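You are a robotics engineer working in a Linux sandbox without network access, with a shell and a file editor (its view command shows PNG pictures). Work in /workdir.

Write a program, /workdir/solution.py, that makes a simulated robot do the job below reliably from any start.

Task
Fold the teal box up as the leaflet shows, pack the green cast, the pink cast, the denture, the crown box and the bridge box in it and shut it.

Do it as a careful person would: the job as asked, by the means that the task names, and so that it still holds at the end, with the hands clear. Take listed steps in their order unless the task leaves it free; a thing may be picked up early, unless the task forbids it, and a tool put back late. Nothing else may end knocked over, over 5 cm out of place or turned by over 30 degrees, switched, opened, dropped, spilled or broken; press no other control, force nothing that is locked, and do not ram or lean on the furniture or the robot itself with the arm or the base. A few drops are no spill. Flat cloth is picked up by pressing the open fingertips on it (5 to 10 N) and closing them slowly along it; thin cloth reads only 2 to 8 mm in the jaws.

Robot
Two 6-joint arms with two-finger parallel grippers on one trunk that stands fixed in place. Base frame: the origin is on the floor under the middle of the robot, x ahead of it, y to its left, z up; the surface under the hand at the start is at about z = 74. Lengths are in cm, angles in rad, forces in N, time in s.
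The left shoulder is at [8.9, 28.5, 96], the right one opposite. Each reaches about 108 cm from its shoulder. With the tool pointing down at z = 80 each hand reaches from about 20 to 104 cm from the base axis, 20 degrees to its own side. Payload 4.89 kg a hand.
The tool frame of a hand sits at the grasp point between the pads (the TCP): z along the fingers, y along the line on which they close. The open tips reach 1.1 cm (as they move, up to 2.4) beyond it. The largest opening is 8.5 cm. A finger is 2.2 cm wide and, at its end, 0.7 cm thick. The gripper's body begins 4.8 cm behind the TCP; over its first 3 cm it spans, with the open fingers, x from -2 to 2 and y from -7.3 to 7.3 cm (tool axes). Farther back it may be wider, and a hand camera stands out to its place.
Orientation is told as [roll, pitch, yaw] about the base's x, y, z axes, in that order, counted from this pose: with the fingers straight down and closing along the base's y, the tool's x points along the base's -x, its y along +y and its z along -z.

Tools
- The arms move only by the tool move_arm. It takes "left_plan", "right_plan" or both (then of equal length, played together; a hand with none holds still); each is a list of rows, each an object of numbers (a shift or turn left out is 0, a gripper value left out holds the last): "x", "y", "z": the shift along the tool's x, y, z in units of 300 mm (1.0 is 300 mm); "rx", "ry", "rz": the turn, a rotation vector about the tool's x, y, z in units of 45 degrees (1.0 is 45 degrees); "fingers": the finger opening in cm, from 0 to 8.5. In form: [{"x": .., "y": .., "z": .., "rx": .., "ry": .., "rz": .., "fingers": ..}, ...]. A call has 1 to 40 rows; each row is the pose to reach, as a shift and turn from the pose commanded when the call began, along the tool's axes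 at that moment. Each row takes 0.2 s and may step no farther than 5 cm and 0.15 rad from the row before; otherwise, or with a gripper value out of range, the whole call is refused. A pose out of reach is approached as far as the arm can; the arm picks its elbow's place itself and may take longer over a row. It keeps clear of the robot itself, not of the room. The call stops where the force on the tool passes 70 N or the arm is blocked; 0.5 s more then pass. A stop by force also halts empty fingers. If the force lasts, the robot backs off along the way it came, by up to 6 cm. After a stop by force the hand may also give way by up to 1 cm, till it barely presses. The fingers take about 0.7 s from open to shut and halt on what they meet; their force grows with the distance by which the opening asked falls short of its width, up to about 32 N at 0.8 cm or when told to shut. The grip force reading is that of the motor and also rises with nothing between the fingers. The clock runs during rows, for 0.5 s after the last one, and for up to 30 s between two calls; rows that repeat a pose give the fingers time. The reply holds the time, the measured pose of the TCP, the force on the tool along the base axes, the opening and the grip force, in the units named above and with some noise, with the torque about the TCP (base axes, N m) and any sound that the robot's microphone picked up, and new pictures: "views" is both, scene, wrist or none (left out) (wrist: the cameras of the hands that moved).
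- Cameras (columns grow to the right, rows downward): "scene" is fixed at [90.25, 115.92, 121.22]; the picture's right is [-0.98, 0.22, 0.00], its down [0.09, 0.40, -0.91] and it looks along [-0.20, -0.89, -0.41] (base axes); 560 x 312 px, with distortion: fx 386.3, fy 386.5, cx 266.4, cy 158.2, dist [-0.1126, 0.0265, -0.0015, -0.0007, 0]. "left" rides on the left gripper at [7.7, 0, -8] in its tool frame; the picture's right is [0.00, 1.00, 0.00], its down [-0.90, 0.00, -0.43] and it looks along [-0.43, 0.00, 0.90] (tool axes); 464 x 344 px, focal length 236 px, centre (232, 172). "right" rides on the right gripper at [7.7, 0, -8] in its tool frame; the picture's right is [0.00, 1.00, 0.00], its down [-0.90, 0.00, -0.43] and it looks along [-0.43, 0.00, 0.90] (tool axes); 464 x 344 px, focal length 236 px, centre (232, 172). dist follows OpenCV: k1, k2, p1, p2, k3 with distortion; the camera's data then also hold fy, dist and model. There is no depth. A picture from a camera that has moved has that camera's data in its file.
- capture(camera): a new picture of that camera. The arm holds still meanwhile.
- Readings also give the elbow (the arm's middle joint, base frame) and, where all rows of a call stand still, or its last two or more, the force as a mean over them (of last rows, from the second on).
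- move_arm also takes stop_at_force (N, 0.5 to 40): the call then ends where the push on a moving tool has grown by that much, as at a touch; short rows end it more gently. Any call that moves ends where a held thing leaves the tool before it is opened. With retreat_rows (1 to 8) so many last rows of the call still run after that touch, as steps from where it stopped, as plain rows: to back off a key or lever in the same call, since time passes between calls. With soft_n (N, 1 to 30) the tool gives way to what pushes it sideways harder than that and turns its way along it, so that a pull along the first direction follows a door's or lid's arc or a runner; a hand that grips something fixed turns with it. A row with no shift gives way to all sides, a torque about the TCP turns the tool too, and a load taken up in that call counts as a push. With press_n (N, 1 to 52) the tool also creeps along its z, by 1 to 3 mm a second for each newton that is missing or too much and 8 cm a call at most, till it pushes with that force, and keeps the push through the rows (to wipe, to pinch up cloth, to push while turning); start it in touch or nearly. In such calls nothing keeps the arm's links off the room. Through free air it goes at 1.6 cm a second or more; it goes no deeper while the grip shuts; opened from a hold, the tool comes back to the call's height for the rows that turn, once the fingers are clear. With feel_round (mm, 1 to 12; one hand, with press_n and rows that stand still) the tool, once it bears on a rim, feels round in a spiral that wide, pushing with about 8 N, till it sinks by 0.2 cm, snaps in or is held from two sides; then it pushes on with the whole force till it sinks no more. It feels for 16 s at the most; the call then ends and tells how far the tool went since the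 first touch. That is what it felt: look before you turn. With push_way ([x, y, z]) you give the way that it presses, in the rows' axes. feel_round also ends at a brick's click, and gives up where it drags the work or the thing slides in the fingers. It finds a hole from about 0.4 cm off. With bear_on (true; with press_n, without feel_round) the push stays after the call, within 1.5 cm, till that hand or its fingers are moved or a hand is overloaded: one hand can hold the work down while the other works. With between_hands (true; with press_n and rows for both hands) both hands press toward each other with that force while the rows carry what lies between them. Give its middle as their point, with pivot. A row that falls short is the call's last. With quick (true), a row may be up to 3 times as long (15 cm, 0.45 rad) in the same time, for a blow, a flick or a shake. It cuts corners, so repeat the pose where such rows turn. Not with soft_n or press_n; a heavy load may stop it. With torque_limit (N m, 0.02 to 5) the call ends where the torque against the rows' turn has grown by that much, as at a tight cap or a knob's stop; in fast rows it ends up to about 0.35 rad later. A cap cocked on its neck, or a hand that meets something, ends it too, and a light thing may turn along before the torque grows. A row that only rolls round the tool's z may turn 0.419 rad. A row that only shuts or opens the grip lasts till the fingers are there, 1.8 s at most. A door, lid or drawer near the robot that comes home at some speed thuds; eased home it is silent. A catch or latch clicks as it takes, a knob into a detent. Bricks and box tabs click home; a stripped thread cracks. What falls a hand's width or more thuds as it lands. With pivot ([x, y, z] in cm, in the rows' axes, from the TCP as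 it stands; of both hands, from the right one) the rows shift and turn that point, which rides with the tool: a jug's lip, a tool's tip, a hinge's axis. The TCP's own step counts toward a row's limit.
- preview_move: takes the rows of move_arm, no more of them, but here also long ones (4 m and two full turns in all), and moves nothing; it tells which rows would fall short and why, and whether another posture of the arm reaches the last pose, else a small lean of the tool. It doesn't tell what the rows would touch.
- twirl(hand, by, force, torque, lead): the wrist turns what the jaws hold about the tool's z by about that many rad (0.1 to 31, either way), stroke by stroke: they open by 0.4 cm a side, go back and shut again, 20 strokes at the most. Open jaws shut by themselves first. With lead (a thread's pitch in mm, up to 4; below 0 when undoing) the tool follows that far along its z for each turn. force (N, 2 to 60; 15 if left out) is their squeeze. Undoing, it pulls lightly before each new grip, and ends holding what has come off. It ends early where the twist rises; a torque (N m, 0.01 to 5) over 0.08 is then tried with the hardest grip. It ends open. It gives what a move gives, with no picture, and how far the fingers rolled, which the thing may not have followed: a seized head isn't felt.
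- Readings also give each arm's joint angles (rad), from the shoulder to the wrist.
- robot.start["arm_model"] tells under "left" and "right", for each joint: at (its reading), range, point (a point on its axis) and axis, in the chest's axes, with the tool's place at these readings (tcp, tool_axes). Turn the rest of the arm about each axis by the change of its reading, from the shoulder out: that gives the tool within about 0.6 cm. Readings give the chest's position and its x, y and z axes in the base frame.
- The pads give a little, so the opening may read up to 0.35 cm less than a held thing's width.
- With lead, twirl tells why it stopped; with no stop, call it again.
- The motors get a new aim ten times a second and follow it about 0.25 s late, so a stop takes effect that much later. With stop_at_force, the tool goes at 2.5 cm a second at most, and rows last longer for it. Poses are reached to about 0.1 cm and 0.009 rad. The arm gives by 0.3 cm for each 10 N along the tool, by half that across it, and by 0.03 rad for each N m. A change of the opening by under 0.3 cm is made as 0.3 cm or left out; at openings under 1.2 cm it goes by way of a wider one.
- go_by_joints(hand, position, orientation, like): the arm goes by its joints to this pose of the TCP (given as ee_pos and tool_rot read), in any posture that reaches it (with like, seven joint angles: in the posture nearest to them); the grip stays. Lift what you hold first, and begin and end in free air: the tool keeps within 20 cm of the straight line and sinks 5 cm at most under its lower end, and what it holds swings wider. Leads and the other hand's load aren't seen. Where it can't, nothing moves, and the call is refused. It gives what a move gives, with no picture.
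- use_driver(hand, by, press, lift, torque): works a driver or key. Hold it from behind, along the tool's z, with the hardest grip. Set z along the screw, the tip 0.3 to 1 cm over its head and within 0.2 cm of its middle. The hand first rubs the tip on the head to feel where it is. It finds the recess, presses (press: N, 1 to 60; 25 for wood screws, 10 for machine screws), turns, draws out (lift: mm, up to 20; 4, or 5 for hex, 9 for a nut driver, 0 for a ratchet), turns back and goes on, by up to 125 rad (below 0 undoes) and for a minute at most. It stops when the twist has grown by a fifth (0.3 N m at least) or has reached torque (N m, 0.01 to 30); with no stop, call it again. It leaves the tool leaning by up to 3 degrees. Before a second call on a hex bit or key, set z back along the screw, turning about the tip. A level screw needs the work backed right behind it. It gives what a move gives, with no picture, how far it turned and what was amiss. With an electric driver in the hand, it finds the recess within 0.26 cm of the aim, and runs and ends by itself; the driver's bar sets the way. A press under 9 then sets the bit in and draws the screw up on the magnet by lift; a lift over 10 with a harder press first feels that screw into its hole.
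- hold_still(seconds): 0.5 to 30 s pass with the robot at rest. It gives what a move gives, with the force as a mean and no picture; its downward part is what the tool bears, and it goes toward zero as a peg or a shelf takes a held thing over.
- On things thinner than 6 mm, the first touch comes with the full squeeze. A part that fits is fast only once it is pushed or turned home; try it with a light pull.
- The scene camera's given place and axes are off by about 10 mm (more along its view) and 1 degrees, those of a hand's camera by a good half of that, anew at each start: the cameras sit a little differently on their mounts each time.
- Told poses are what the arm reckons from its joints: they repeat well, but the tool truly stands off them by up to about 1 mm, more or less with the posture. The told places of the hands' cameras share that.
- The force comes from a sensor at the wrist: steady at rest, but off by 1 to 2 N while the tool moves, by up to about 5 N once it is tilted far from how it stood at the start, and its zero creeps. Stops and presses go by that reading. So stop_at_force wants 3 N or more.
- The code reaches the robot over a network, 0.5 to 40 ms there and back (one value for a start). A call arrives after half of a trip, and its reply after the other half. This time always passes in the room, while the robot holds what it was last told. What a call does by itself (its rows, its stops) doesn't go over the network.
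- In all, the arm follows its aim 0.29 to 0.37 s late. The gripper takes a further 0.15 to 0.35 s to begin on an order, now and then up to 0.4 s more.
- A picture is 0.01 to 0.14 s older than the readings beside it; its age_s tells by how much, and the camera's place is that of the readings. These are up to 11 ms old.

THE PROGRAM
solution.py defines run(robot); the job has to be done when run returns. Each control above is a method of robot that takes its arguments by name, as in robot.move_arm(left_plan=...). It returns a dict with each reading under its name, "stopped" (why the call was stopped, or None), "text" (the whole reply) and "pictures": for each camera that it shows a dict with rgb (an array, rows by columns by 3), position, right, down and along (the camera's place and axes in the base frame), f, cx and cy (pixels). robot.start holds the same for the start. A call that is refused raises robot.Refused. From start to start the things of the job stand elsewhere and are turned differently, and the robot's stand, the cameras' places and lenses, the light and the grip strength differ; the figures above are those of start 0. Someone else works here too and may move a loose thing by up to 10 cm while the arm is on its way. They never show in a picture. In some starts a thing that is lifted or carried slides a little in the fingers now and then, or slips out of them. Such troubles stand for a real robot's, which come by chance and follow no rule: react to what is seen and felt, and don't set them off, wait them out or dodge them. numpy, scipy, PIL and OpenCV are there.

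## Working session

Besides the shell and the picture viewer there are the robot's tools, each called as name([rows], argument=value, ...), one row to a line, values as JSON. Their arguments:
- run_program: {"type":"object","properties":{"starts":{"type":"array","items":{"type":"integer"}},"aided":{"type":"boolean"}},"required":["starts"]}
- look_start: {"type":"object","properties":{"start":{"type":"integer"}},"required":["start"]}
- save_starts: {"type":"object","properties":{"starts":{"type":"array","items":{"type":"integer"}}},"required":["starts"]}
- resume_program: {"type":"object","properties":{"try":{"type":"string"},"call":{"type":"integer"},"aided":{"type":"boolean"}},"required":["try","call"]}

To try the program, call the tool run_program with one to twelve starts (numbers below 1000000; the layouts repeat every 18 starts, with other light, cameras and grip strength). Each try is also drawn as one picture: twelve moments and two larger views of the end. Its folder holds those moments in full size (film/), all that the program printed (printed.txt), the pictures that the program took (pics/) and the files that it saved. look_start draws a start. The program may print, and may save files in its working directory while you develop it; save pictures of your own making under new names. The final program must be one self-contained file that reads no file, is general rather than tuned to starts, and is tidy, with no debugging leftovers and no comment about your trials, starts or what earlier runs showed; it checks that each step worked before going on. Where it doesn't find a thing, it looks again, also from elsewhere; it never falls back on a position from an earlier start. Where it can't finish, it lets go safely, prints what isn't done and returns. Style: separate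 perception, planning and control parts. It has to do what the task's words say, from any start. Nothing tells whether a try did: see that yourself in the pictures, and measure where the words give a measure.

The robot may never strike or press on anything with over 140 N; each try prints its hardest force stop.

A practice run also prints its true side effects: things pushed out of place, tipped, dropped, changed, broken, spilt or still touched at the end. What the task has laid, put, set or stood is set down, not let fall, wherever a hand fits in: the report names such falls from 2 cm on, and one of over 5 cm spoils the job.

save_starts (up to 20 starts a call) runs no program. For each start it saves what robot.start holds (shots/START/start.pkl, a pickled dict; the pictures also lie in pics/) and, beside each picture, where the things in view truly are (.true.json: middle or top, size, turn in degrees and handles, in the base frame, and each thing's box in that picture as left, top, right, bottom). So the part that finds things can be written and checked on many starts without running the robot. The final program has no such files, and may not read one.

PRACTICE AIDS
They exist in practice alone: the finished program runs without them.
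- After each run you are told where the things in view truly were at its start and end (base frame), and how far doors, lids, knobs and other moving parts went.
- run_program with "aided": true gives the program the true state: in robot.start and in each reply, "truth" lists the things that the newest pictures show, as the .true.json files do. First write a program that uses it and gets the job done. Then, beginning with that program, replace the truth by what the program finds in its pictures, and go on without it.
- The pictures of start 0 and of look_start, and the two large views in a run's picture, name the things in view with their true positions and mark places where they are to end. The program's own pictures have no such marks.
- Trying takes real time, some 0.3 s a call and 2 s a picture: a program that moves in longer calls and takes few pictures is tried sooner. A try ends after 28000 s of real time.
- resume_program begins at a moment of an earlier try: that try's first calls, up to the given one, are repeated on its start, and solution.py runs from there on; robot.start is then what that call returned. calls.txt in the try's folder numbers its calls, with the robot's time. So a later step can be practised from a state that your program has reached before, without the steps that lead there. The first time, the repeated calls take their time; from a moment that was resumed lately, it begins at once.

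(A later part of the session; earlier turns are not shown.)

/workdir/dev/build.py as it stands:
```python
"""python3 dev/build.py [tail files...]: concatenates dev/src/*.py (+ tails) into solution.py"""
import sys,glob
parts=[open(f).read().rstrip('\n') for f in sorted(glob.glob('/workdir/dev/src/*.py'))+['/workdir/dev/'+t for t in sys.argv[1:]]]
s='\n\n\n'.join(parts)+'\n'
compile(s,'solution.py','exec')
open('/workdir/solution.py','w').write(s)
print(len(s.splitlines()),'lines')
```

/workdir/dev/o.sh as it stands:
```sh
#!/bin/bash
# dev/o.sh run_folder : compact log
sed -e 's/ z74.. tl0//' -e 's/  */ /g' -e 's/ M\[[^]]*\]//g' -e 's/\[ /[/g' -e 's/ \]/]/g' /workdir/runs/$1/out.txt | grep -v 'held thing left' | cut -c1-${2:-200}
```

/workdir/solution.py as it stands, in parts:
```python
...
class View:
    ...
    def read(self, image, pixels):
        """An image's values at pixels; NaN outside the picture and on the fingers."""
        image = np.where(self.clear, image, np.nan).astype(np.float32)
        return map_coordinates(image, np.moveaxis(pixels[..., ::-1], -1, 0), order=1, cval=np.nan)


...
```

```bash
cd /workdir && cat dev/src/f_job.py dev/src/g_run.py
```

```text
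# ======================================================================================
# The job
# ======================================================================================

class Carrier:
    """Takes the things from place to place."""

    HOVER = 11.0

    def __init__(self, hands, lookout):
        self.hands, self.lookout = hands, lookout

    def park(self, name, route):
        """Sets a thing down clear of the box's route; tells whether that worked."""
        def plan(thing):
            return plan_parking(thing, route, self.lookout.bench, self.lookout.others(name))

        return any(self.bring(name, plan) for _ in range(5))

    def pack(self, name):
        """Sets a thing in its place in the box; each new attempt allows it to be farther off.

        One that lies in the box where the fingers can't get at it stays there.
        """
        def plan(thing):
            return plan_packing(thing, self.lookout.box, self.lookout.others(name))

        for allowed in (0.45, 0.55, 0.65, 0.8, 1.0, 1.3, 2.0, 3.0):
            if plan(self.lookout.things[name]) is None and not self.park(name, [self.lookout.box]):
                break
            arrived = self.bring(name, plan, prop=0.7 if allowed < 1.0 else 2.7)
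            if arrived and misplacement(self.lookout.things[name], self.lookout.box) < allowed:
                return
        if not is_inside(self.lookout.things[name], self.lookout.box):
            raise Failure(f"the {name} could not be packed")

    def bring(self, name, plan, prop=np.inf):
        """Takes a thing and sets it down as planned; tells whether that worked.

        A thing that touches down higher than prop, or whose box has gone, is put back on the table.
        """
        lookout = self.lookout
        transfer = self.approach(name, plan)
        if transfer is None:
            return False
        hand, goal = transfer.hand, lookout.things[name].moved(transfer.leave @ inverse(transfer.take))
        carried = self.take(transfer) and self.carry(name, transfer)
        box_gone = carried and is_inside(goal, lookout.box) and not lookout.has_box_stayed(lookout.view(hand))
        arrived = carried and not box_gone and self.set_down(transfer) < prop and self.is_loaded(hand)
        if not arrived and self.is_loaded(hand):
            self.put_back(name, transfer)
        self.let_go(transfer)
        if arrived:
            lookout.things[name] = goal
        if box_gone:
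            lookout.find_box_again()
        elif arrived and is_inside(goal, lookout.box):
            lookout.look_into_box(hand)
        else:
            self.look_for(name, hand)
        return arrived

    def obstacles(self, name):
        return list_obstacles(self.lookout.box, self.lookout.bench, self.lookout.others(name))

    def look_for(self, name, hand):
        lookout = self.lookout
        if not lookout.spot(name, [lookout.view(hand)]):
            lookout.search(name)
        if is_inside(lookout.things[name], lookout.box):
            lookout.look_into_box(hand)

    def approach(self, name, plan):
        """Gets a hand over a thing and sees from there that it is still in its place."""
        for _ in range(4):
            thing = self.lookout.things[name]
            transfer = plan(thing)
            if transfer is None:
                return None
            hand, (hover, _) = transfer.hand, backed_off((transfer.take, None), self.HOVER)
            self.lookout.give_room(hand)
            self.hands.travel(hand, hover, WIDE_OPEN)
            if not is_inside(thing, self.lookout.box):
                self.look_for(name, hand)
            take = thing.motion_to(self.lookout.things[name]) @ transfer.take
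            if is_near(self.hands.aim[hand], backed_off((take, None), self.HOVER)[0]):
                return replace(transfer, take=take)
        return None

    def is_loaded(self, hand):
        return self.hands.gap[hand] == 0 and self.hands.opening(hand) > 1.5

    def take(self, transfer):
        hands, hand = self.hands, transfer.hand
        around = (transfer.take, min(transfer.width + transfer.play, WIDE_OPEN))
        hands.move(hand, [backed_off(around, 8)] * 2 + [backed_off(around, 5.5)] * 2)
        if not hands.creep({hand: [around]}):
            return False
        hands.set_gap(hand, 0.0)
        if abs(hands.opening(hand) - transfer.width) < transfer.tolerance:
            return True
        hands.set_gap(hand, around[1])
        return False

    def carry(self, name, transfer):
        """Tells whether the thing got to above its goal."""
        hands, hand = self.hands, transfer.hand
        way = plan_carry(transfer, self.lookout.bench, self.obstacles(name))
        if not hands.follow({hand: way}, CARRYING, carrying=True):
            hands.wait(1)
        if not self.is_loaded(hand):
            thing = self.lookout.things[name]
            self.lookout.things[name] = replace(thing.moved(hands.where(hand) @ inverse(transfer.take)), z=TABLE)
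        return is_near(hands.where(hand), way[-1][0]) and self.is_loaded(hand)

    def set_down(self, transfer):
        """Lowers the hand till its load touches; tells how far above the planned height that was."""
        hands, hand = self.hands, transfer.hand
        here = hands.aim[hand]
        lowest = transfer.leave if is_near(at_level(here, transfer.leave), transfer.leave) else here
        hands.creep({hand: [(shifted(at_level(lowest, transfer.leave), -0.3 * Z), None)]}, 3.5)
        hands.aim[hand] = hands.where(hand)
        return (hands.where(hand) - transfer.leave)[2, 3]

    def put_back(self, name, transfer):
        """Sets a load down where the hand is, if the table is free there, or else where it was taken."""
        back = replace(transfer, take=self.hands.aim[transfer.hand], leave=transfer.take, lift=3.0)
        if is_over_obstacle(back.take[:3, 3], self.obstacles(name)):
            self.carry(name, back)
        self.set_down(back)

    def let_go(self, transfer):
        hands, hand = self.hands, transfer.hand
        hands.set_gap(hand, min(max(hands.opening(hand), transfer.width) + 0.8, WIDE_OPEN))
        here = (hands.aim[hand], None)
        hands.move(hand, [backed_off(here, 7), (backed_off(here, self.HOVER)[0], WIDE_OPEN)] + [(None, None)] * 2)


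class Slider:
    """Slides the flat blank over the table under pressing fingertips."""

    HOVER = 26.0

    def __init__(self, hands, lookout):
        self.hands, self.lookout = hands, lookout

    def slide(self, goal, slack):
        """Brings the blank to a place, stage by stage, to within some cm and twice as many degrees."""
        for _ in range(10):
            blank = self.lookout.box
            to_turn = abs(wrap(goal.yaw - blank.yaw))
            if np.hypot(goal.x - blank.x, goal.y - blank.y) < slack and to_turn < 2 * slack:
                return
            self.stage(blank, blank_between(blank, goal, 1 / np.ceil(max(to_turn, 1) / 50)))
        raise Failure("the blank could not be slid to the work place")

    def stage(self, blank, goal):
        hands, lookout = self.hands, self.lookout
        points = plan_press_points(blank, goal)

        def ways(box, *heights):
            return {hand: placed(box.frame, [above(point, z) for z in heights]) for hand, point in points.items()}

        if len(points) == 1:
            lookout.give_room(*points)
        hands.move_both({hand: plan_travel(hand, hands.aim[hand], *way[0])
                         for hand, way in ways(blank, self.HOVER).items()})
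        lookout.follow_blank(points, blank)
        if not is_near(lookout.box.frame, blank.frame):
            return
        blank = lookout.box
        hands.move_both(ways(blank, 4))
        if hands.creep(ways(blank, 0.3)):
            boxes = plan_drag(blank, goal, points)
            hands.drag({hand: [ways(box, -0.2)[hand][0] for box in boxes[:1] * 5 + boxes + boxes[-1:]]
                        for hand in points}, 14)
            blank = boxes[-1]
        hands.move_both(ways(blank, 1), SLOW)
        hands.move_both(ways(blank, self.HOVER))
        lookout.follow_blank(points, blank)


class Folder:
    """Folds the box and shuts it; ways are given in the box frame."""

    def __init__(self, hands, lookout):
        self.hands, self.lookout = hands, lookout

    def angle(self, name):
        return self.lookout.box.angles.get(name, 0.0)

    def expect(self, angles):
        self.lookout.box = self.lookout.box.folded(angles)

    def at_box(self, ways):
        return {hand: placed(self.lookout.box.frame, way) for hand, way in ways.items()}

    def move(self, **ways):
        self.hands.move_both(self.at_box(ways))

    def work(self, step=SLOW, **ways):
        self.hands.move_both(self.at_box(ways), step, free=False)

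    def withdraw(self, first):
        """Both hands rise from the box, one after the other, and go to where they see it."""
        for hand in (first, OTHER[first]):
            self.hands.follow({hand: [(shifted(self.hands.aim[hand], 3 * Z), None)]})
        self.hands.move_both({hand: [(shifted(aim, excess(TABLE + 15, aim[2, 3]) * Z), None),
                                     self.lookout.standby(hand), (None, None)]
                              for hand, aim in self.hands.aim.items()})

    def until(self, done, action, hand, ranges, task):
        """Repeats an action of a hand until a look at the box shows that it has worked."""
        for attempt in range(4):
            try:
                action(attempt)
            except Failure as trouble:
                print(f"Trouble while trying to {task}: {trouble}.")
                self.hands.release()
            self.withdraw(hand)
            self.lookout.look_at_box(ranges)
            if done():
                return
        raise Failure(f"could not {task}")

    def hold_down(self, holder, holding, **starts):
        """A hand bears on the box's floor; the other one may come down to a start at the same time."""
        self.move(**{holder: [above(holding, 13), above(holding, 6.5)]},
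                  **{hand: [above(start, 6.5)] for hand, start in starts.items()})
        ways = {hand: [above(start, 0.3)] for hand, start in {holder: holding, **starts}.items()}
        if not self.hands.creep(self.at_box(ways), 10):
            raise Failure("something is under the fingers")
        self.hands.press(holder, 30, bear_on=True)

    def come_down(self, hand, start, holding):
        """One hand comes to the start of its way while the other one holds the box down."""
        self.move(**{hand: [above(start, 13)]})
        self.hold_down(OTHER[hand], holding, **{hand: start})

    def scoop(self, hand, edge, holding):
        """Feels for the table and for a flat panel's edge, and gets the fingers under the panel."""
        frame, start = self.lookout.box.frame, plan_bite(edge, -0.7)
        self.come_down(hand, start, holding)
        self.hands.press(hand, 4)
        level = (self.hands.where(hand) - frame @ start[0])[2, 3] - 0.15

        def skim(way):
            self.work(**{hand: [above(waypoint, level) for waypoint in way]})

        skim([plan_bite(edge, -0.5)] * 3)
        unloaded, outward = self.hands.force(hand), frame[:3, :3] @ vec(*edge.outward, 0)
        for bite in steps(0.2, 1.2, 0.25):
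            skim([plan_bite(edge, bite)] * 3)
            push = (self.hands.force(hand) - unloaded) @ outward
            if push > 1.5:
                bite += (6 - push) / 20
                break
        skim(plan_scoop(edge, bite))

    # ---- The steps of the leaflet ----

    def fold(self):
        self.lookout.calibrate([self.lookout.view(hand) for hand in SIDE])
        for hand in ("right", "left"):
            self.fold_side(hand)
        for hand in ("right", "left"):
            self.fold_ear(hand, "front")
        self.raise_front()
        self.roll_front()
        for hand in ("right", "left"):
            self.fold_ear(hand, "back")
        self.fold_wings()
        self.fold_flap()

    def fold_side(self, hand):
        """The side is laid almost flat on the floor, so that it springs back to upright."""
        name, holding = f"{hand} side", plan_hold(OTHER[hand], -SIDE[hand] * 4, 0, 12)

        def action(attempt):
            first = 20 if self.angle(name) < 28 else self.angle(name) - 20
            way = plan_side(hand, first, 160 + 3 * attempt)
            if self.angle(name) < 28:
                self.scoop(hand, side_edge(hand), holding)
            else:
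                self.come_down(hand, beside(way[0], SIDE[hand] * 2, 0, 0), holding)
            self.work(FAST, **{hand: way})
            self.hands.wait(6)
            self.work(FAST, **{hand: plan_side(hand, 152, 72)})
            self.expect({f"{hand} {end} ear": -35 for end in ("front", "back")})

        self.until(lambda: self.angle(name) > 84, action, hand, {name: (0, 108)}, f"fold the {name}")

    def fold_ear(self, hand, end):
        name = f"{hand} {end} ear"
        holding = plan_hold(OTHER[hand], -SIDE[hand] * 4, 2.5 if end == "front" else -0.5, 10, gap=6)

        def action(_):
            way = plan_ear(hand, end, -60, 150)
            self.come_down(hand, way[0], holding)
            self.work(**{hand: way})
            self.hands.wait(5)
            self.work(FAST, **{hand: plan_ear(hand, end, 140, 60)})

        self.until(lambda: self.angle(name) > 66, action, hand,
                   {f"{hand} side": (66, 102), name: (-42, 90)}, f"fold the {name}")
        self.expect({name: 86})

    def raise_front(self):
        def action(_):
            self.scoop("right", FRONT_EDGE, FRONT_HOLD)
            self.work(right=plan_front(16, 99))
            self.hands.wait(2)
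            way = plan_front(94, 45, 8)
            self.work(right=way + [beside(way[-1], 0, -3, 0)])

        self.until(lambda: self.angle("front wall") > 25, action, "right",
                   {"front wall": (0, 90), "inner wall": (0, 24)}, "raise the front wall")

    def roll_front(self):
        """Rolls the inner wall over the ears and locks it."""
        def action(_):
            way = plan_roll(45, 140)
            start = beside(way[0], 0, -3, 0)
            self.come_down("right", start, FRONT_HOLD)
            self.work(right=[start] + way)
            way = plan_roll(145, 250)
            for index in range(0, len(way), 2):
                self.work(right=way[index:index + 2])
                if np.linalg.norm(self.hands.force("right")) > 30:
                    raise Failure("the inner wall is jammed")
            self.lock_front()
            self.expect({"wall top": 92, "inner wall": 88, **{name: 90 for name in self.lookout.box.angles
                                                              if name.endswith(("side", "ear"))}})

        self.until(lambda: abs(self.angle("front wall") - 90) < 8 and self.hands.clicks > 0, action, "right",
                   {"front wall": (30, 96)}, "lock the front wall")

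    def lock_front(self):
        """Squeezes the double wall at its foot and presses on its top till the tabs click home."""
        top = on_wall_top(0)
        over = (above(top, 1.7)[0], 3.0)
        for _ in range(3):
            self.work(FAST, right=[astride_front(3.0, 1.7)] + [astride_front(3.0, 0.65)] * 2)
            self.work(FAST, right=[astride_front(1.9, 0.6)] * 4 + [astride_front(0.0, 0.6)] * 12)
            self.hands.set_gap("right", 3.0)
            self.move(right=[over] + [above(top, 1.7)] * 4 + [above(top, 0.4)])
            for newtons in (8, 15, 28):
                self.hands.press("right", newtons)
            self.hands.wait(2)
            if self.hands.clicks:
                return
            self.move(right=[above(top, 1.7)] + [over] * 4 + [astride_front(3.0, 6.5)])

    def fold_wings(self):
        """The left hand raises the lid by its left wing and holds it while the right wing is folded."""
        holding = plan_hold("right", 3.5, -0.5, 18, gap=6)

        def twist(hand, first, last):
            self.work(**{hand: [pinch_wing(hand, angle) for angle in (*steps(first, last, 6), *[last] * 6)]})
            self.work(FAST, **{hand: [pinch_wing(hand, angle) for angle in steps(last, 50, 10)]})

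        def action(_):
            twist("left", self.raise_lid(holding), 120)
            self.hands.lift("right", 4)
            astride = pinch_wing("right", self.angle("right wing"), 4.0)
            self.move(right=[above(holding, 8), (beside(holding, 10, -2, 18)[0], 4.0),
                             beside(backed_off(astride, 7), 3, 0, 0), backed_off(astride, 6), astride])
            self.hands.set_gap("right", 0.0)
            twist("right", self.angle("right wing"), 112)
            astride = pinch_wing("right", 50, 3.0)
            self.work(FAST, right=[astride] * 4 + [backed_off(astride, 8), plan_standby("right")])
            leaning = [{"back wall": angle, "lid": 2} for angle in steps(80, 52, 7)]
            astride = pinch_wing("left", 50, 3.0, leaning[-1])
            self.work(left=[pinch_wing("left", 50, 0.0, lid) for lid in leaning] + [astride] * 4)
            self.work(FAST, left=[backed_off(astride, 7)])
            self.expect({"left wing": 52, "right wing": 52})

        self.until(lambda: min(self.lookout.box.lid_slope, self.angle("left wing"), self.angle("right wing")) > 30,
                   action, "left", {**LEANING, "back wall": (0, 72), "left wing": (0, 84), "right wing": (0, 84)},
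                   "fold the lid's wings")

    def raise_lid(self, holding):
        """Ends with the lid upright and its left wing pinched; tells the wing's angle."""
        slope, wing = self.lookout.box.lid_slope, self.angle("left wing")
        if slope < 25:
            self.scoop("left", WING_EDGE, holding)
            self.work(left=plan_raise_lid(8, 92))
            self.work(left=[pinch_wing("left", 0, 4.6)] * 2 + [pinch_wing("left", 0)] * 6)
            return 0
        astride = pinch_wing("left", wing, 4.6, self.lookout.box.angles)
        self.move(left=[beside(backed_off(astride, 7), -8, 0, 3), backed_off(astride, 6)])
        self.hold_down("right", holding)
        self.work(left=[astride])
        self.hands.set_gap("left", 0.0)
        self.work(left=[pinch_wing("left", wing, 0.0, {"back wall": angle}) for angle in steps(slope, 86, 6)])
        return wing

    def fold_flap(self):
        holding = plan_hold("right", 3.5, -0.5, 25, gap=6)

        def action(_):
            lid = {name: self.angle(name) for name in ("back wall", "lid")}
            astride = pinch_flap({**lid, "flap": self.angle("flap")}, 6.0)
            self.move(left=[beside(astride, -14, -1, 5), beside(astride, -8, 0, 0)])
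            self.hold_down("right", holding)
            self.work(left=[astride])
            self.hands.set_gap("left", 0.0)
            way = plan_flap(lid, self.angle("flap"), 108)
            self.work(left=way + way[-1:] * 6)
            way = plan_flap(lid, 100, 50)
            astride = (way[-1][0], 3.0)
            self.work(FAST, left=way + [astride] * 4 + [backed_off(astride, 8)])

        self.until(lambda: self.angle("flap") > 30, action, "left", {"flap": (0, 84), **LEANING}, "fold the lid's flap")

    # ---- Shutting ----

    def shut(self):
        self.lookout.find_box_again()

        def action(_):
            self.sweep_lid()
            self.tuck_wings()
            self.tuck_flap()
            self.expect({name: 88 for name in ("back wall", *SHUT)})

        self.until(lambda: all(self.angle(name) > least for name, least in SHUT.items()), action, "right",
                   {name: (0, 90) for name in SHUT}, "shut the lid")

    def sweep_lid(self):
        """The left hand brings the lid over, and the right one takes hold of its right wing."""
        holding = on_wall_top(2, 32)
        way = plan_sweep(self.lookout.box.lid_slope - 7, 128)
        self.move(left=[beside(way[0], -18, 1, 12), beside(way[0], -10, 3, 4), beside(way[0], 0, 3, 1)],
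                  right=[above(holding, 8), above(holding, 2)])
        self.work(right=[above(holding, 0.3)])
        self.hands.press("right", 12, bear_on=True)
        self.work(2.5, left=way)
        self.hands.wait(3)
        self.work(left=plan_sweep(122, 113))
        self.hands.lift("right", 3)
        hook = cup_wing("right", 20, 35)
        self.move(right=[beside(holding, 10, -3, 6), beside(hook, 9, -2, 1), beside(hook, 4, 1, 0), hook,
                         cup_wing("right", 25, 35)])

    def tuck_wings(self):
        """Both hands squeeze the wings in and lower the lid till they are between the sides."""
        behind, hook = plan_sweep(113, 113)[0], cup_wing("left", 21, 35)
        self.move(left=[beside(behind, 0, 2, 1), beside(behind, -6, 4, 4), beside(hook, -5, 3, 3),
                        beside(hook, -3, 1, 0), hook, cup_wing("left", 25, 35)])
        self.work(GENTLE, **{hand: [cup_wing(hand, 25, fold) for fold in np.repeat(steps(45, 110, 10), 2)]
                             for hand in SIDE})
        self.work(**{hand: [cup_wing(hand, lid, 110) for lid in steps(25, 68, 3)] for hand in SIDE})

    def tuck_flap(self):
        """The left hand backs the box while the right one squeezes the flap in and presses the lid home."""
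        loose, back = cup_wing("left", 68, 70), cup_back(68)
        self.work(FAST, left=[loose] * 3 + [backed_off(loose, 6)])
        self.move(left=[beside(backed_off(back, 6), -3, 0, 4), backed_off(back, 3)])
        self.work(GENTLE, left=[back])
        loose, hook = cup_wing("right", 68, 70), cup_flap(60, 38)
        self.work(FAST, right=[loose] * 3 + [backed_off(loose, 6)])
        self.move(right=[beside(backed_off(hook, 6), 3, 0, 2), backed_off(hook, 3), hook])
        self.work(GENTLE, right=[cup_flap(65, fold) for fold in np.repeat(steps(50, 118, 10), 2)])
        self.work(GENTLE, right=[cup_flap(lid, 118) for lid in steps(65, 78, 2)])
        self.work(right=[cup_flap(78, fold) for fold in steps(100, 0, 20)])
        self.work(GENTLE, right=[cup_flap(lid, 0) for lid in (83, 87, 90, 90, 90)])
        self.move(left=[backed_off(back, 6), beside(backed_off(back, 6), -10, 0, 10)])
        self.hands.wait(3)


class Job:
    """The steps of the job in their order."""

    def __init__(self, robot):
        self.hands = Hands(robot)
        self.lookout = Lookout(self.hands)
        self.carrier = Carrier(self.hands, self.lookout)
        self.folder = Folder(self.hands, self.lookout)

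    def make_room(self):
        """Brings the blank to where both hands reach it, and the things to its right."""
        lookout, slider = self.lookout, Slider(self.hands, self.lookout)
        lookout.survey()
        goal = choose_work_place(lookout.bench)
        route = plan_blank_route(lookout.box, goal, lookout.bench)
        for _ in range(3):
            self.set_aside(route, lambda thing: is_in_the_way(thing, route))
            for place in route[1:]:
                slider.slide(place, 1.5 if place is goal else 4.0)
            self.set_aside([goal], lambda thing: is_in_the_way(thing, [goal]) or not is_at_hand(thing, goal))
            lookout.find_box_again()
            if is_near(lookout.box.frame, goal.frame):
                return
            route = [lookout.box, goal]
        raise Failure("the blank does not stay at the work place")

    def set_aside(self, route, misplaced):
        for _ in range(3 * len(KINDS)):
            things = [thing for thing in self.lookout.things.values() if misplaced(thing)]
            if not things:
                return
            nearest = min(things, key=lambda thing: min(stretch(hand, thing.place) for hand in SIDE))
            if not self.carrier.park(nearest.name, route):
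                raise Failure(f"the {nearest.name} could not be set aside")
        raise Failure("there is no room to fold the box")

    def unpacked(self):
        things, box = self.lookout.things, self.lookout.box
        return [name for name in KINDS if name not in things or not is_inside(things[name], box)]

    def pack(self):
        for _ in range(2 * len(KINDS)):
            if not self.unpacked():
                return
            self.carrier.pack(self.unpacked()[0])
        raise Failure("the things do not stay in the box")

    def stop_safely(self):
        """Sets down what a hand still carries and takes the hands away."""
        for hand in SIDE:
            if self.carrier.is_loaded(hand):
                self.hands.creep({hand: [(shifted(self.hands.aim[hand], -25 * Z), None)]}, 3.5)
        self.hands.release()
        for hand in SIDE:
            aim = self.hands.aim[hand]
            self.hands.follow({hand: [(shifted(aim, excess(TRAVEL_HEIGHT, aim[2, 3]) * Z), None)]}, SLOW)
def run(robot):
    job = Job(robot)
    to_do = {"making room": job.make_room, "folding the box": job.folder.fold, "packing": job.pack,
             "shutting the box": job.folder.shut}
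    try:
        for name, step in list(to_do.items()):
            step()
            del to_do[name]
        print("The box is folded, packed and shut.")
    except (Failure, robot.Refused, ValueError) as trouble:
        print(f"Stopped: {trouble}.")
        print(f"Not done: {', '.join(to_do)}. Not packed: {', '.join(job.unpacked()) or 'nothing'}.")
        job.stop_safely()
```

```bash
cd /workdir && dev/o.sh 061_start146 170 | tail -42; cat dev/h.py | head -80
```

```text
[359 t=737] down -0.02
[363 t=741] spot green cast 1v true 56.5,6.8,74.3,49 tilt 0 err 0.09,0.10,-1 m0.09 inbox -0.04,-0.04,-0 mis 0.15
[365 t=744] spot pink cast 1v true 56.1,-22.1,74.0,-81 tilt 0 err 0.11,0.05,2 m0.07
[368 t=751] taken r gap 5.01 intool [-0.02 0. 2.2] yaw -0 tilt 0
[369 t=754] carried r gap 5.01 intool [0.05 0.08 2.25] yaw -0 tilt 0
 stayed mm 0.16
[371 t=758] down 0.04
[375 t=763] spot green cast 1v true 56.5,6.8,74.3,49 tilt 0 err 0.04,0.18,-1 m0.09 inbox -0.04,-0.04,-0 mis 0.16
[375 t=763] spot pink cast 1v true 57.9,1.0,74.3,-83 tilt 0 err 0.10,0.20,0 m0.07 inbox 0.05,-0.13,-1 mis 0.14
[377 t=767] spot denture 1v true 70.1,-36.0,74.0,119 tilt 0 err 0.16,-0.02,-0 m0.07
[380 t=774] taken r gap 6.19 intool [-1.09 0.07 1.8] yaw -89 tilt 0
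 MOVED 381 denture [70.1 -36. 75.] [40.2 -5.4 75.] tilt 0 hand 9
[383 t=780] LOST r gap 0.00 intool [0.91 -0.73 9.17] yaw -89 tilt 0
[386 t=784] spot denture 1v true 40.2,-5.4,74.0,128 tilt 0 err 0.12,0.03,1 m0.09
[388 t=786] spot denture 1v true 40.2,-5.4,74.0,128 tilt 0 err 0.21,0.00,1 m0.07
[391 t=792] taken r gap 6.24 intool [-1.09 -0.04 1.76] yaw -91 tilt 0
[392 t=795] carried r gap 6.24 intool [-1.06 0.03 1.82] yaw -92 tilt 0
[394 t=798] down 0.02
[398 t=803] spot green cast 1v true 56.5,6.8,74.3,49 tilt 0 err 0.28,0.04,-2 m0.09 inbox -0.04,-0.04,-0 mis 0.34
[398 t=803] spot pink cast 1v true 57.9,1.0,74.3,-83 tilt 0 err 0.43,0.06,-1 m0.08 inbox 0.05,-0.13,-1 mis 0.39
[398 t=803] spot denture 1v true 48.7,4.3,74.3,118 tilt 0 err 0.34,-0.02,0 m0.07 inbox 0.13,0.15,-1 mis 0.15
[400 t=808] spot crown box 1v true 79.0,-29.9,74.0,120 tilt 0 err 0.01,-0.14,-2 m0.09
[403 t=814] taken r gap 4.23 intool [0.14 -0.01 2.26] yaw 2 tilt 0
[405 t=824] carried r gap 4.23 intool [0.12 0.03 2.31] yaw 2 tilt 0
[407 t=828] down 0.01
[411 t=832] spot green cast 1v true 56.5,6.8,74.3,49 tilt 0 err 0.05,0.00,-1 m0.09 inbox -0.04,-0.04,-0 mis 0.10
[411 t=832] spot pink cast 1v true 57.9,1.0,74.3,-83 tilt 0 err 0.13,0.02,0 m0.07 inbox 0.05,-0.13,-1 mis 0.07
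[411 t=832] spot denture 1v true 48.7,4.3,74.3,118 tilt 0 err 0.08,0.01,0 m0.08 inbox 0.13,0.15,-1 mis 0.14
[411 t=832] spot crown box 1v true 51.3,10.0,74.3,-60 tilt 0 err 0.07,0.20,2 m0.09 inbox -0.00,-0.07,1 mis 0.24
[413 t=837] spot bridge box 1v true 85.0,-20.9,74.0,30 tilt 0 err 0.14,-0.05,2 m0.10
[416 t=843] taken r gap 3.81 intool [0.16 0.03 2.29] yaw 180 tilt 0
[417 t=848] carried r gap 3.81 intool [0.14 -0. 2.27] yaw -180 tilt 0
[419 t=852] down -0.02
[423 t=856] spot green cast 1v true 56.5,6.8,74.3,49 tilt 0 err 0.17,0.18,-4 m0.09 inbox -0.04,-0.04,-0 mis 0.38
[423 t=856] spot pink cast 1v true 57.9,1.0,74.3,-83 tilt 0 err 0.37,0.16,0 m0.11 inbox 0.05,-0.13,-1 mis 0.29
[423 t=856] spot denture 1v true 48.7,4.3,74.3,118 tilt 0 err 0.22,0.09,0 m0.07 inbox 0.13,0.15,-1 mis 0.15
[423 t=856] spot crown box 1v true 51.3,10.0,74.3,-60 tilt 0 err 0.20,0.32,-2 m0.11 inbox -0.00,-0.07,1 mis 0.37
[423 t=856] spot bridge box 1v true 52.4,-1.7,74.3,29 tilt 0 err 0.18,0.12,-0 m0.11 inbox 0.06,0.02,-0 mis 0.18
[423 t=856] ==== MARK packed 08:26:32
[427 t=863] look box 53.3,3.7,-60.8 err -0.03,0.15,0.1 | true LS=90 RS=90 LFE=90 RFE=90 LBE=86 RBE=86 FW=90 WT=91 IW=88 BW=36 FLAP=52 LW=53 RW=48 | seen BW=35 LID=3
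[455 t=935] look box 53.0,4.7,-60.8 err -0.02,0.07,-0.0 | true LS=90 RS=90 LFE=90 RFE=90 LBE=90 RBE=90 FW=90 WT=91 IW=88 BW=88 LID=92 FLAP=88 LW=88 RW=88 | seen LID=92 FL
[455 t=935] ==== MARK shut 08:28:24
# ---- dev harness: logs perception against the truth, saves views ----
import os,time,traceback
LOG=[]; CFG=dict(box_truth=False,verbose=False)
def truth_thing(T,name):
    t=T.get(name); return None if t is None else Thing(name,*t['centre'][:2],t['foot_top_z'][0],t['yaw'])
def save(tag,views,**k):
    with open('log.pkl','ab') as f: pickle.dump(dict(tag=tag,views=[v.raw for v in views],mounts={h:m.copy() for h,m in views[0].mounts.items()} if views else None,**k),f)
def stamp(s): return f"[{s.hands.robot.n} t={s.hands.reply.get('time_s',0):.0f}]"
def angs(a): return ' '.join(f'{SH[n]}={a[n]:.0f}' for n in SH if abs(a.get(n,0))>.6)
class DevLookout(Lookout):
    def view(s,hand):
        p=s.hands.picture(hand); T=things(s.hands.robot.last); s.hands.robot.T.update(T)
        v=View(hand,p,s.hands.where(hand),s.hands.opening(hand),s.mounts)
        v.raw=(hand,{k:p[k] for k in('rgb','position','right','down','along','f','cx','cy')},s.hands.where(hand),s.hands.opening(hand),T); return v
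    def boxerr(s,tag,views,**k):
        T={}
        for v in views: T.update(v.raw[4])
        if 'teal box' not in T: print(stamp(s),tag,'box',np.round([s.box.x,s.box.y,s.box.yaw],1),angs(s.box.angles)); save(tag,views,box=vars(s.box),**k); return
        F=true_box({'truth':list(T.values())}); d=inverse(F)@s.box.frame; A=dict(s.hands.robot.ang)
        print(stamp(s),tag,f'box {F[0,3]:.1f},{F[1,3]:.1f},{yaw_of(F):.1f} err {d[0,3]:.2f},{d[1,3]:.2f},{yaw_of(d):.1f}','| true',angs(A),'| seen',angs({n:s.box.angles[n] for n in k.get('ranges') or ()}))
        save(tag,views,box=vars(s.box),true=(F[0,3],F[1,3],yaw_of(F),A),**k)
        if CFG['box_truth'] and tag=='look': s.box=Box(F[0,3],F[1,3],yaw_of(F),{n:a for n,a in A.items() if abs(a)>1.5 or n in s.box.angles})
    def calibrate(s,views):
        super().calibrate(views); s.boxerr('calib',views); print('   mounts',*s.mounts.values())
    def follow_blank(s,hands,expected):
        s.kept=[]; old=s.view; s.view=lambda h:(s.kept.append(old(h)),s.kept[-1])[1]
        super().follow_blank(hands,expected); del s.view; print('   expected',np.round([expected.x,expected.y,expected.yaw],1),list(hands),end=' '); s.boxerr('blank',s.kept)
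    def look_at_box(s,ranges=None):
        before=vars(s.box); s.kept=[]; old=s.view; s.view=lambda h:(s.kept.append(old(h)),s.kept[-1])[1]
        try: super().look_at_box(ranges)
        finally: del s.view; s.boxerr('look',s.kept[-2:],ranges=ranges,before=before); print(f'    mm {mismatch(s.kept[-2:],s.box):.2f} {len(s.kept)}v') if len(s.kept)>2 or mismatch(s.kept,s.box)>.06 else 0
    def has_box_stayed(s,view):
        m=mismatch([view],s.box); save('stayed',[view],box=vars(s.box))
        if m>.1: print(f'    stayed mm {m:.2f}')
        return super().has_box_stayed(view)
    def spot(s,name,views,afresh=False):
        ok=super().spot(name,views,afresh); T={}
        for v in views: T.update(v.raw[4])
        t=truth_thing(T,name); o=f'{stamp(s)} spot {name} {len(views)}v'
        if t: o+=f" true {t.x:.1f},{t.y:.1f},{t.z:.1f},{t.yaw:.0f} tilt {T[name]['tilt']}"
        if ok:
            f=s.things[name]; o+=(f' err {f.x-t.x:.2f},{f.y-t.y:.2f},{wrap(f.yaw-t.yaw,KINDS[name].symmetry):.0f}' if t else f' at {f.x:.1f},{f.y:.1f},{f.yaw:.0f}')+f' m{f.misfit:.2f}'
            if is_inside(f,s.box): d=inverse(packed_frame(name,s.box))@(t or f).frame; o+=f' inbox {d[0,3]:.2f},{d[1,3]:.2f},{wrap(yaw_of(d),KINDS[name].symmetry):.0f} mis {misplacement(f,s.box):.2f}'
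        else: o+=' NOT FOUND'
        print(o)
        if len(views)==1: save('spot',views,name=name,box=vars(s.box))
        return ok
class DevCarrier(Carrier):
    def inhand(s,tag,name,tr,pic):
        if pic: save(tag,[s.lookout.view(tr.hand)],name=name)
        T=things(s.hands.robot.last); o=f'{stamp(s)}   {tag} {tr.hand[0]} gap {s.hands.opening(tr.hand):.2f}'
        if name in T: o+=f" intool {np.round(apply(inverse(s.hands.where(tr.hand)),T[name]['centre']),2)} yaw {wrap(T[name]['yaw']-yaw_of(s.hands.where(tr.hand))):.0f} tilt {T[name]['tilt']}"
        print(o)
    def carry(s,name,tr):
        s.inhand('taken',name,tr,False); ok=super().carry(name,tr); s.inhand('carried' if ok else 'LOST',name,tr,not ok); return ok
    def take(s,tr):
        ok=super().take(tr)
        if not ok: print(stamp(s),'TAKE FAILED',s.hands.opening(tr.hand),np.round((s.hands.where(tr.hand)-tr.take)[:3,3],2))
        return ok
    def set_down(s,tr):
        d=super().set_down(tr); print(stamp(s),f'  down {d:.2f}'); return d
class DevFolder(Folder):
    def work(s,step=SLOW,**ways):
        super().work(step,**ways)
        if CFG['verbose']: rep(s.hands,s.lookout.box.frame,'     w',list(ways))
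def dev_job(robot,n=0,state=None):
    robot=Counted(robot,n); robot.T={}
    job=Job(robot); job.lookout=DevLookout(job.hands); job.carrier=DevCarrier(job.hands,job.lookout); job.folder=DevFolder(job.hands,job.lookout)
    if state:
        L=job.lookout; L.mounts.update({h:np.array(m) for h,m in state['mounts'].items()}); L.box=Box(**state['box']); L.bench=Bench(*map(np.array,state['bench'])); L.things={t['name']:Thing(**t) for t in state['things']}
        job.hands.aim={h:np.array(a) for h,a in state['aim'].items()}; job.hands.gap=dict(state['gap']); job.hands.clicks=state['clicks']; robot.ang=dict(state['ang'])
    return job
def mark(job,tag):
    import json
    L=job.lookout; H=job.hands
    st=dict(n=H.robot.n,tag=tag,mounts={h:m.tolist() for h,m in L.mounts.items()},box=vars(L.box),bench=[L.bench.top.tolist(),None if L.bench.leaflet is None else L.bench.leaflet.tolist()],things=[vars(t) for t in L.things.values()],aim={h:a.tolist() for h,a in H.aim.items()},gap=H.gap,clicks=H.clicks,ang=H.robot.ang)
    with open('marks.jsonl','a') as f: f.write(json.dumps(st,default=float)+'\n')
    print(stamp(job),'==== MARK',tag,time.strftime('%H:%M:%S'))

import contextlib,sys
```

View /workdir/runs/061_start146/film.png

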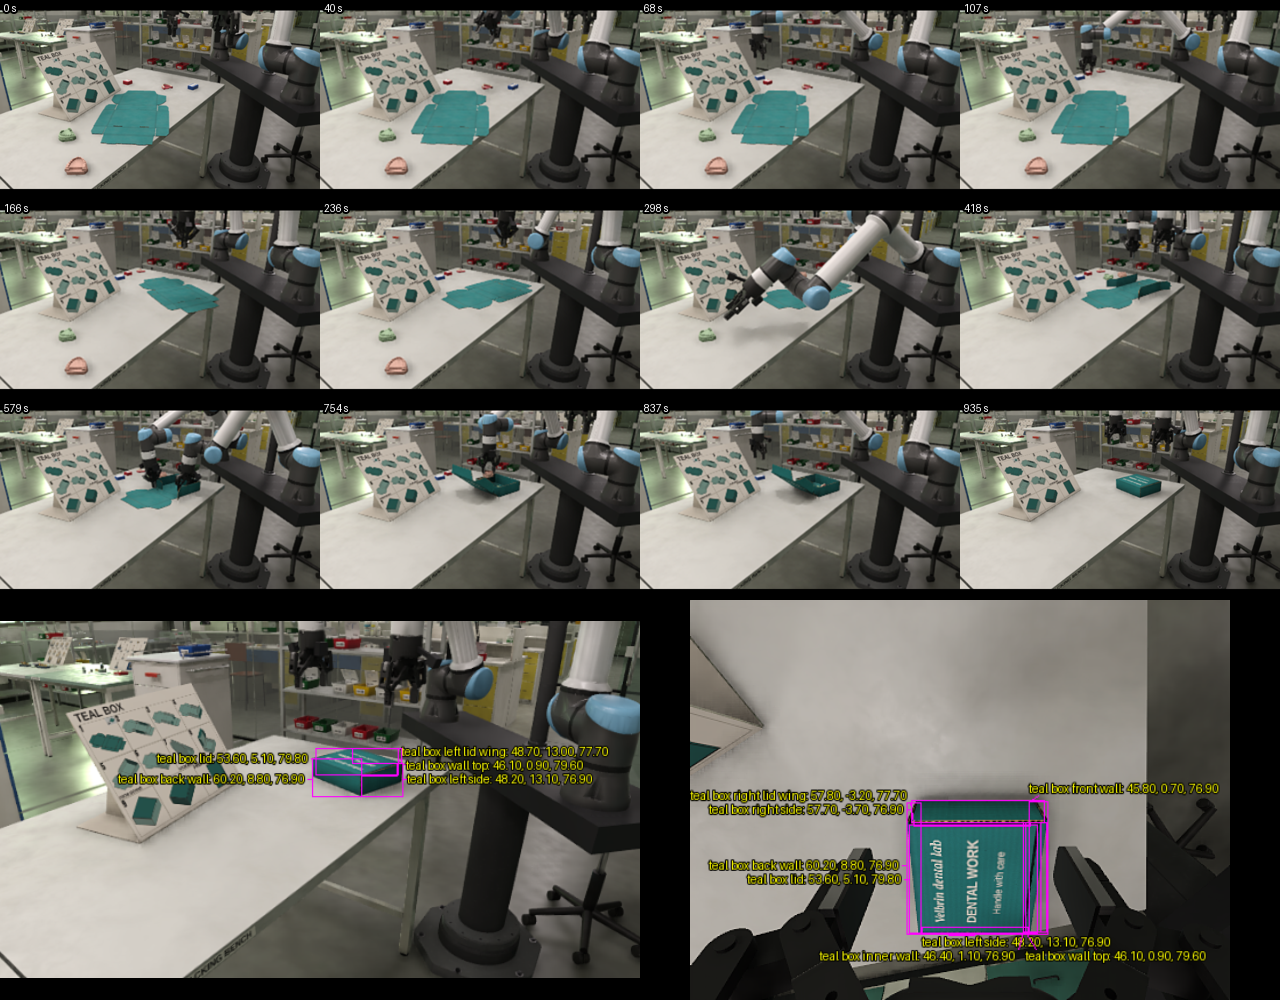

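```bash
cd /workdir && python3 dev/build.py && wc -l solution.py && grep -n -i -E "truth|open\(|pickle|import " solution.py && python3 -c "import ast;ast.parse(open('/workdir/solution.py').read())" && cp solution.py dev/solution_v1.py && md5sum solution.py
```

```text
2285 lines
2285 solution.py
7:import re
8:from dataclasses import dataclass, field, replace
9:from functools import cached_property
11:import cv2
12:import numpy as np
13:from scipy.ndimage import binary_dilation, distance_transform_edt, label, map_coordinates, maximum_filter1d
14:from scipy.optimize import least_squares
15:from scipy.spatial.transform import Rotation
dfbb60236c4c6fcab4fda44ce30888a4  solution.py
```

run_program(starts=[152,153,154,155,156,157,158,159,160,161,162,163])

```text
start 152: the program ran to its end; ended at 912 s after 416 calls; force stops 0; side effects: none; picture: runs/062_start152/film.png
truly, at the start (base frame, cm): teal box middle [74.7, 27.1, 74.1], turned -48.0 degrees; green cast middle [98.0, 60.3, 75.3], turned -131.0 degrees; teal box inside top [74.9, 27.2, 74.3], turned -48.0 degrees; pink cast middle [112.3, 45.9, 75.3], turned 90.0 degrees; denture middle [54.0, -12.4, 75.0], turned -65.0 degrees; crown box middle [51.7, 16.1, 75.1], turned 149.0 degrees; bridge box middle [54.8, 0.1, 75.1], turned 150.0 degrees; teal box inner wall middle [62.2, 15.6, 74.1], turned to -0.0 degrees (shut 90.0, open 0.0); teal box left side middle [66.3, 36.3, 74.1], turned to -0.0 degrees (shut 90.0, open 0.0); teal box left front ear middle [58.4, 29.0, 74.1], turned to -0.0 degrees (shut 90.0, open 0.0); teal box wall top middle [64.4, 17.7, 74.1], turned to -0.0 degrees (shut 90.0, open 0.0); teal box left back ear middle [74.3, 43.5, 74.1], turned to 0.0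 degrees (shut 90.0, open 0.0); teal box right front ear middle [75.2, 10.7, 74.1], turned to -0.0 degrees (shut 90.0, open 0.0); teal box front wall middle [66.7, 19.7, 74.1], turned to -0.0 degrees (shut 90.0, open 0.0); teal box left lid wing middle [83.1, 50.1, 74.1], turned to 0.0 degrees (shut 90.0, open 0.0); teal box back wall middle [82.8, 34.5, 74.1], turned to -0.0 degrees (shut 90.0, open 0.0)
truly, at the end (base frame, cm): teal box left lid wing middle [50.5, 7.4, 77.8], turned to 88.1 degrees (shut 90.0, open 0.0); teal box right lid wing middle [61.1, -7.8, 77.8], turned to 88.1 degrees (shut 90.0, open 0.0); teal box left side middle [50.0, 7.5, 76.9], turned to 90.0 degrees (shut 90.0, open 0.0); teal box right side middle [61.1, -8.3, 76.9], turned to 90.0 degrees (shut 90.0, open 0.0); teal box lid middle [56.1, 0.1, 79.9], turned to 90.7 degrees (shut 90.0, open 0.0); teal box wall top middle [49.1, -4.9, 79.6], turned to 90.7 degrees (shut 90.0, open 0.0); teal box back wall middle [62.3, 4.4, 76.9], turned to 87.6 degrees (shut 90.0, open 0.0); teal box lid flap middle [49.8, -4.4, 77.8], turned to 88.8 degrees (shut 90.0, open 0.0); teal box inner wall middle [49.4, -4.7, 76.9], turned to 88.6 degrees (shut 90.0, open 0.0); teal box front wall middle [48.9, -5.1, 76.9], turned to 89.5 degrees (shut 90.0, open 0.0)
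truly, parts that move: teal box inner wall turns from 90 (shut) to 0 (open) degrees: -0 at the start, -0 to 109.1 on the way, 88.6 at the end; teal box left side turns from 90 (shut) to 0 (open) degrees: -0 at the start, -0 to 156.7 on the way, 90 at the end; teal box left front ear turns from 90 (shut) to 0 (open) degrees: -0 at the start, -64.5 to 145 on the way, 89.6 at the end; teal box wall top turns from 90 (shut) to 0 (open) degrees: -0 at the start, -0 to 98.4 on the way, 90.7 at the end; teal box left back ear turns from 90 (shut) to 0 (open) degrees: 0 at the start, -64.5 to 148.8 on the way, 89.5 at the end; teal box right front ear turns from 90 (shut) to 0 (open) degrees: -0 at the start, -64.7 to 143.5 on the way, 89.6 at the end; teal box front wall turns from 90 (shut) to 0 (open) degrees: -0 at the start, -0 to 90.8 on the way, 89.5 at the end; teal box left lid wing turns from 90 (shut) to 0 (open) degrees: 0 at the start, 0 to 117.3 on the way, 88.1 at the end
The box is folded, packed and shut.

start 153: the program ran to its end; ended at 857 s after 401 calls; force stops 0; side effects: none; picture: runs/062_start153/film.png
truly, at the start (base frame, cm): teal box middle [70.4, 24.1, 74.1], turned -35.0 degrees; green cast middle [97.1, 59.7, 75.3], turned -35.0 degrees; teal box inside top [70.5, 24.2, 74.3], turned -35.0 degrees; pink cast middle [112.1, 47.7, 75.3], turned 89.0 degrees; denture middle [50.1, 0.2, 75.0], turned -6.0 degrees; crown box middle [41.9, 4.0, 75.1], turned 147.0 degrees; bridge box middle [64.2, -2.4, 75.1], turned -61.0 degrees; teal box left back ear middle [66.5, 40.0, 74.1], turned to 0.0 degrees (shut 90.0, open 0.0); teal box left side middle [60.3, 31.2, 74.1], turned to 0.0 degrees (shut 90.0, open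 0.0); teal box left front ear middle [54.1, 22.4, 74.1], turned to -0.0 degrees (shut 90.0, open 0.0); teal box left lid wing middle [73.6, 48.3, 74.1], turned to 0.0 degrees (shut 90.0, open 0.0); teal box back wall middle [76.7, 33.0, 74.1], turned to -0.0 degrees (shut 90.0, open 0.0); teal box inner wall middle [60.6, 10.1, 74.1], turned to -0.0 degrees (shut 90.0, open 0.0); teal box wall top middle [62.4, 12.6, 74.1], turned to -0.0 degrees (shut 90.0, open 0.0); teal box lid middle [82.7, 41.5, 74.1], turned to 0.0 degrees (shut 90.0, open 0.0); teal box front wall middle [64.2, 15.1, 74.1], turned to -0.0 degrees (shut 90.0, open 0.0)
truly, at the end (base frame, cm): teal box left lid wing middle [48.0, 12.7, 77.8], turned to 88.2 degrees (shut 90.0, open 0.0); teal box right lid wing middle [57.2, -3.4, 77.8], turned to 88.2 degrees (shut 90.0, open 0.0); teal box left side middle [47.5, 12.9, 76.9], turned to 90.0 degrees (shut 90.0, open 0.0); teal box right side middle [57.1, -3.9, 76.9], turned to 90.0 degrees (shut 90.0, open 0.0); teal box lid middle [53.0, 4.9, 79.9], turned to 90.8 degrees (shut 90.0, open 0.0); teal box wall top middle [45.5, 0.6, 79.6], turned to 91.8 degrees (shut 90.0, open 0.0); teal box back wall middle [59.5, 8.6, 76.9], turned to 87.6 degrees (shut 90.0, open 0.0); teal box lid flap middle [46.2, 1.0, 77.8], turned to 88.7 degrees (shut 90.0, open 0.0); teal box inner wall middle [45.8, 0.8, 76.9], turned to 87.5 degrees (shut 90.0, open 0.0); teal box front wall middle [45.2, 0.4, 76.9], turned to 89.5 degrees (shut 90.0, open 0.0); leaflet middle [97.0, -2.1, 87.3], turned -145.0 degrees
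truly, parts that move: teal box left back ear turns from 90 (shut) to 0 (open) degrees: 0 at the start, -66.7 to 148.9 on the way, 89.5 at the end; teal box left side turns from 90 (shut) to 0 (open) degrees: 0 at the start, 0 to 157.4 on the way, 90 at the end; teal box left front ear turns from 90 (shut) to 0 (open) degrees: -0 at the start, -66.7 to 145 on the way, 89.6 at the end; teal box left lid wing turns from 90 (shut) to 0 (open) degrees: 0 at the start, 0 to 119.1 on the way, 88.2 at the end; teal box back wall turns from 90 (shut) to 0 (open) degrees: -0 at the start, -0 to 90.4 on the way, 87.6 at the end; teal box inner wall turns from 90 (shut) to 0 (open) degrees: -0 at the start, -0 to 108.9 on the way, 87.5 at the end; teal box wall top turns from 90 (shut) to 0 (open) degrees: -0 at the start, -0 to 98.4 on the way, 91.8 at the end; teal box lid turns from 90 (shut) to 0 (open) degrees: 0 at the start, -0.2 to 90.8 on the way, 90.8 at the end
The box is folded, packed and shut.

start 154: the program ran to its end; ended at 1001 s after 463 calls; force stops 0; side effects: none; picture: runs/062_start154/film.png
truly, at the start (base frame, cm): teal box middle [76.0, 34.3, 74.1], turned -15.0 degrees; green cast middle [106.1, 68.1, 75.3], turned 134.0 degrees; teal box inside top [76.0, 34.5, 74.3], turned -15.0 degrees; pink cast middle [107.3, 48.9, 75.3], turned -176.0 degrees; denture middle [67.4, -4.4, 75.0], turned -79.0 degrees; crown box middle [46.0, 8.7, 75.1], turned 37.0 degrees; bridge box middle [53.0, 3.4, 75.1], turned 97.0 degrees; teal box left side middle [64.0, 37.5, 74.1], turned to 0.0 degrees (shut 90.0, open 0.0); teal box left back ear middle [66.7, 47.9, 74.1], turned to 0.0 degrees (shut 90.0, open 0.0); teal box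 left front ear middle [61.3, 27.1, 74.1], turned to -0.0 degrees (shut 90.0, open 0.0); teal box inner wall middle [71.6, 17.8, 74.1], turned to -0.0 degrees (shut 90.0, open 0.0); teal box wall top middle [72.4, 20.8, 74.1], turned to -0.0 degrees (shut 90.0, open 0.0); teal box left lid wing middle [70.6, 58.1, 74.1], turned to 0.0 degrees (shut 90.0, open 0.0)
truly, at the end (base frame, cm): teal box left lid wing middle [49.5, 22.1, 77.7], turned to 88.1 degrees (shut 90.0, open 0.0); teal box right lid wing middle [58.1, 5.7, 77.7], turned to 88.1 degrees (shut 90.0, open 0.0); teal box left side middle [49.0, 22.2, 76.9], turned to 90.0 degrees (shut 90.0, open 0.0); teal box right side middle [58.0, 5.2, 76.9], turned to 89.9 degrees (shut 90.0, open 0.0); teal box lid middle [54.1, 14.0, 79.8], turned to 91.3 degrees (shut 90.0, open 0.0); teal box wall top middle [46.6, 10.0, 79.6], turned to 92.3 degrees (shut 90.0, open 0.0); teal box back wall middle [60.8, 17.6, 76.9], turned to 87.6 degrees (shut 90.0, open 0.0); teal box lid flap middle [47.3, 10.4, 77.6], turned to 88.3 degrees (shut 90.0, open 0.0); teal box inner wall middle [46.9, 10.2, 76.9], turned to 87.0 degrees (shut 90.0, open 0.0); teal box front wall middle [46.3, 9.9, 76.9], turned to 89.5 degrees (shut 90.0, open 0.0); leaflet middle [95.4, 11.2, 87.3], turned -131.0 degrees
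truly, parts that move: teal box left side turns from 90 (shut) to 0 (open) degrees: 0 at the start, 0 to 157.4 on the way, 90 at the end; teal box left back ear turns from 90 (shut) to 0 (open) degrees: 0 at the start, -66.8 to 146.2 on the way, 89.5 at the end; teal box left front ear turns from 90 (shut) to 0 (open) degrees: -0 at the start, -66.8 to 144.3 on the way, 89.6 at the end; teal box inner wall turns from 90 (shut) to 0 (open) degrees: -0 at the start, -0 to 108.8 on the way, 87 at the end; teal box wall top turns from 90 (shut) to 0 (open) degrees: -0 at the start, -0 to 98.4 on the way, 92.3 at the end; teal box left lid wing turns from 90 (shut) to 0 (open) degrees: 0 at the start, 0 to 119.9 on the way, 88.1 at the end; teal box back wall turns from 90 (shut) to 0 (open) degrees: -0 at the start, -0 to 90.3 on the way, 87.6 at the end; teal box right side turns from 90 (shut) to 0 (open) degrees: 0 at the start, 0 to 156.9 on the way, 89.9 at the end
The box is folded, packed and shut.

start 155: the program ran to its end; ended at 930 s after 433 calls; force stops 0; side effects: none; picture: runs/062_start155/film.png
truly, at the start (base frame, cm): teal box middle [81.5, 23.2, 74.1], turned 166.0 degrees; green cast middle [103.4, 56.0, 75.3], turned 142.0 degrees; teal box inside top [81.4, 23.1, 74.3], turned 166.0 degrees; pink cast middle [111.1, 39.9, 75.3], turned 161.0 degrees; denture middle [55.7, -3.1, 75.0], turned -20.0 degrees; crown box middle [48.5, 7.5, 75.1], turned -144.0 degrees; bridge box middle [58.4, 11.7, 75.1], turned 37.0 degrees; teal box right lid wing middle [65.1, 5.1, 74.1], turned to 0.0 degrees (shut 90.0, open 0.0); teal box lid flap middle [73.7, -7.1, 74.1], turned to 0.0 degrees (shut 90.0, open 0.0); teal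 box lid middle [76.1, 2.6, 74.1], turned to 0.0 degrees (shut 90.0, open 0.0); teal box right back ear middle [66.8, 15.9, 74.1], turned to 0.0 degrees (shut 90.0, open 0.0); teal box right side middle [69.5, 26.3, 74.1], turned to 0.0 degrees (shut 90.0, open 0.0); teal box right front ear middle [72.2, 36.7, 74.1], turned to -0.0 degrees (shut 90.0, open 0.0); teal box back wall middle [78.7, 12.6, 74.1], turned to -0.0 degrees (shut 90.0, open 0.0); teal box left lid wing middle [87.0, -0.6, 74.1], turned to 0.0 degrees (shut 90.0, open 0.0)
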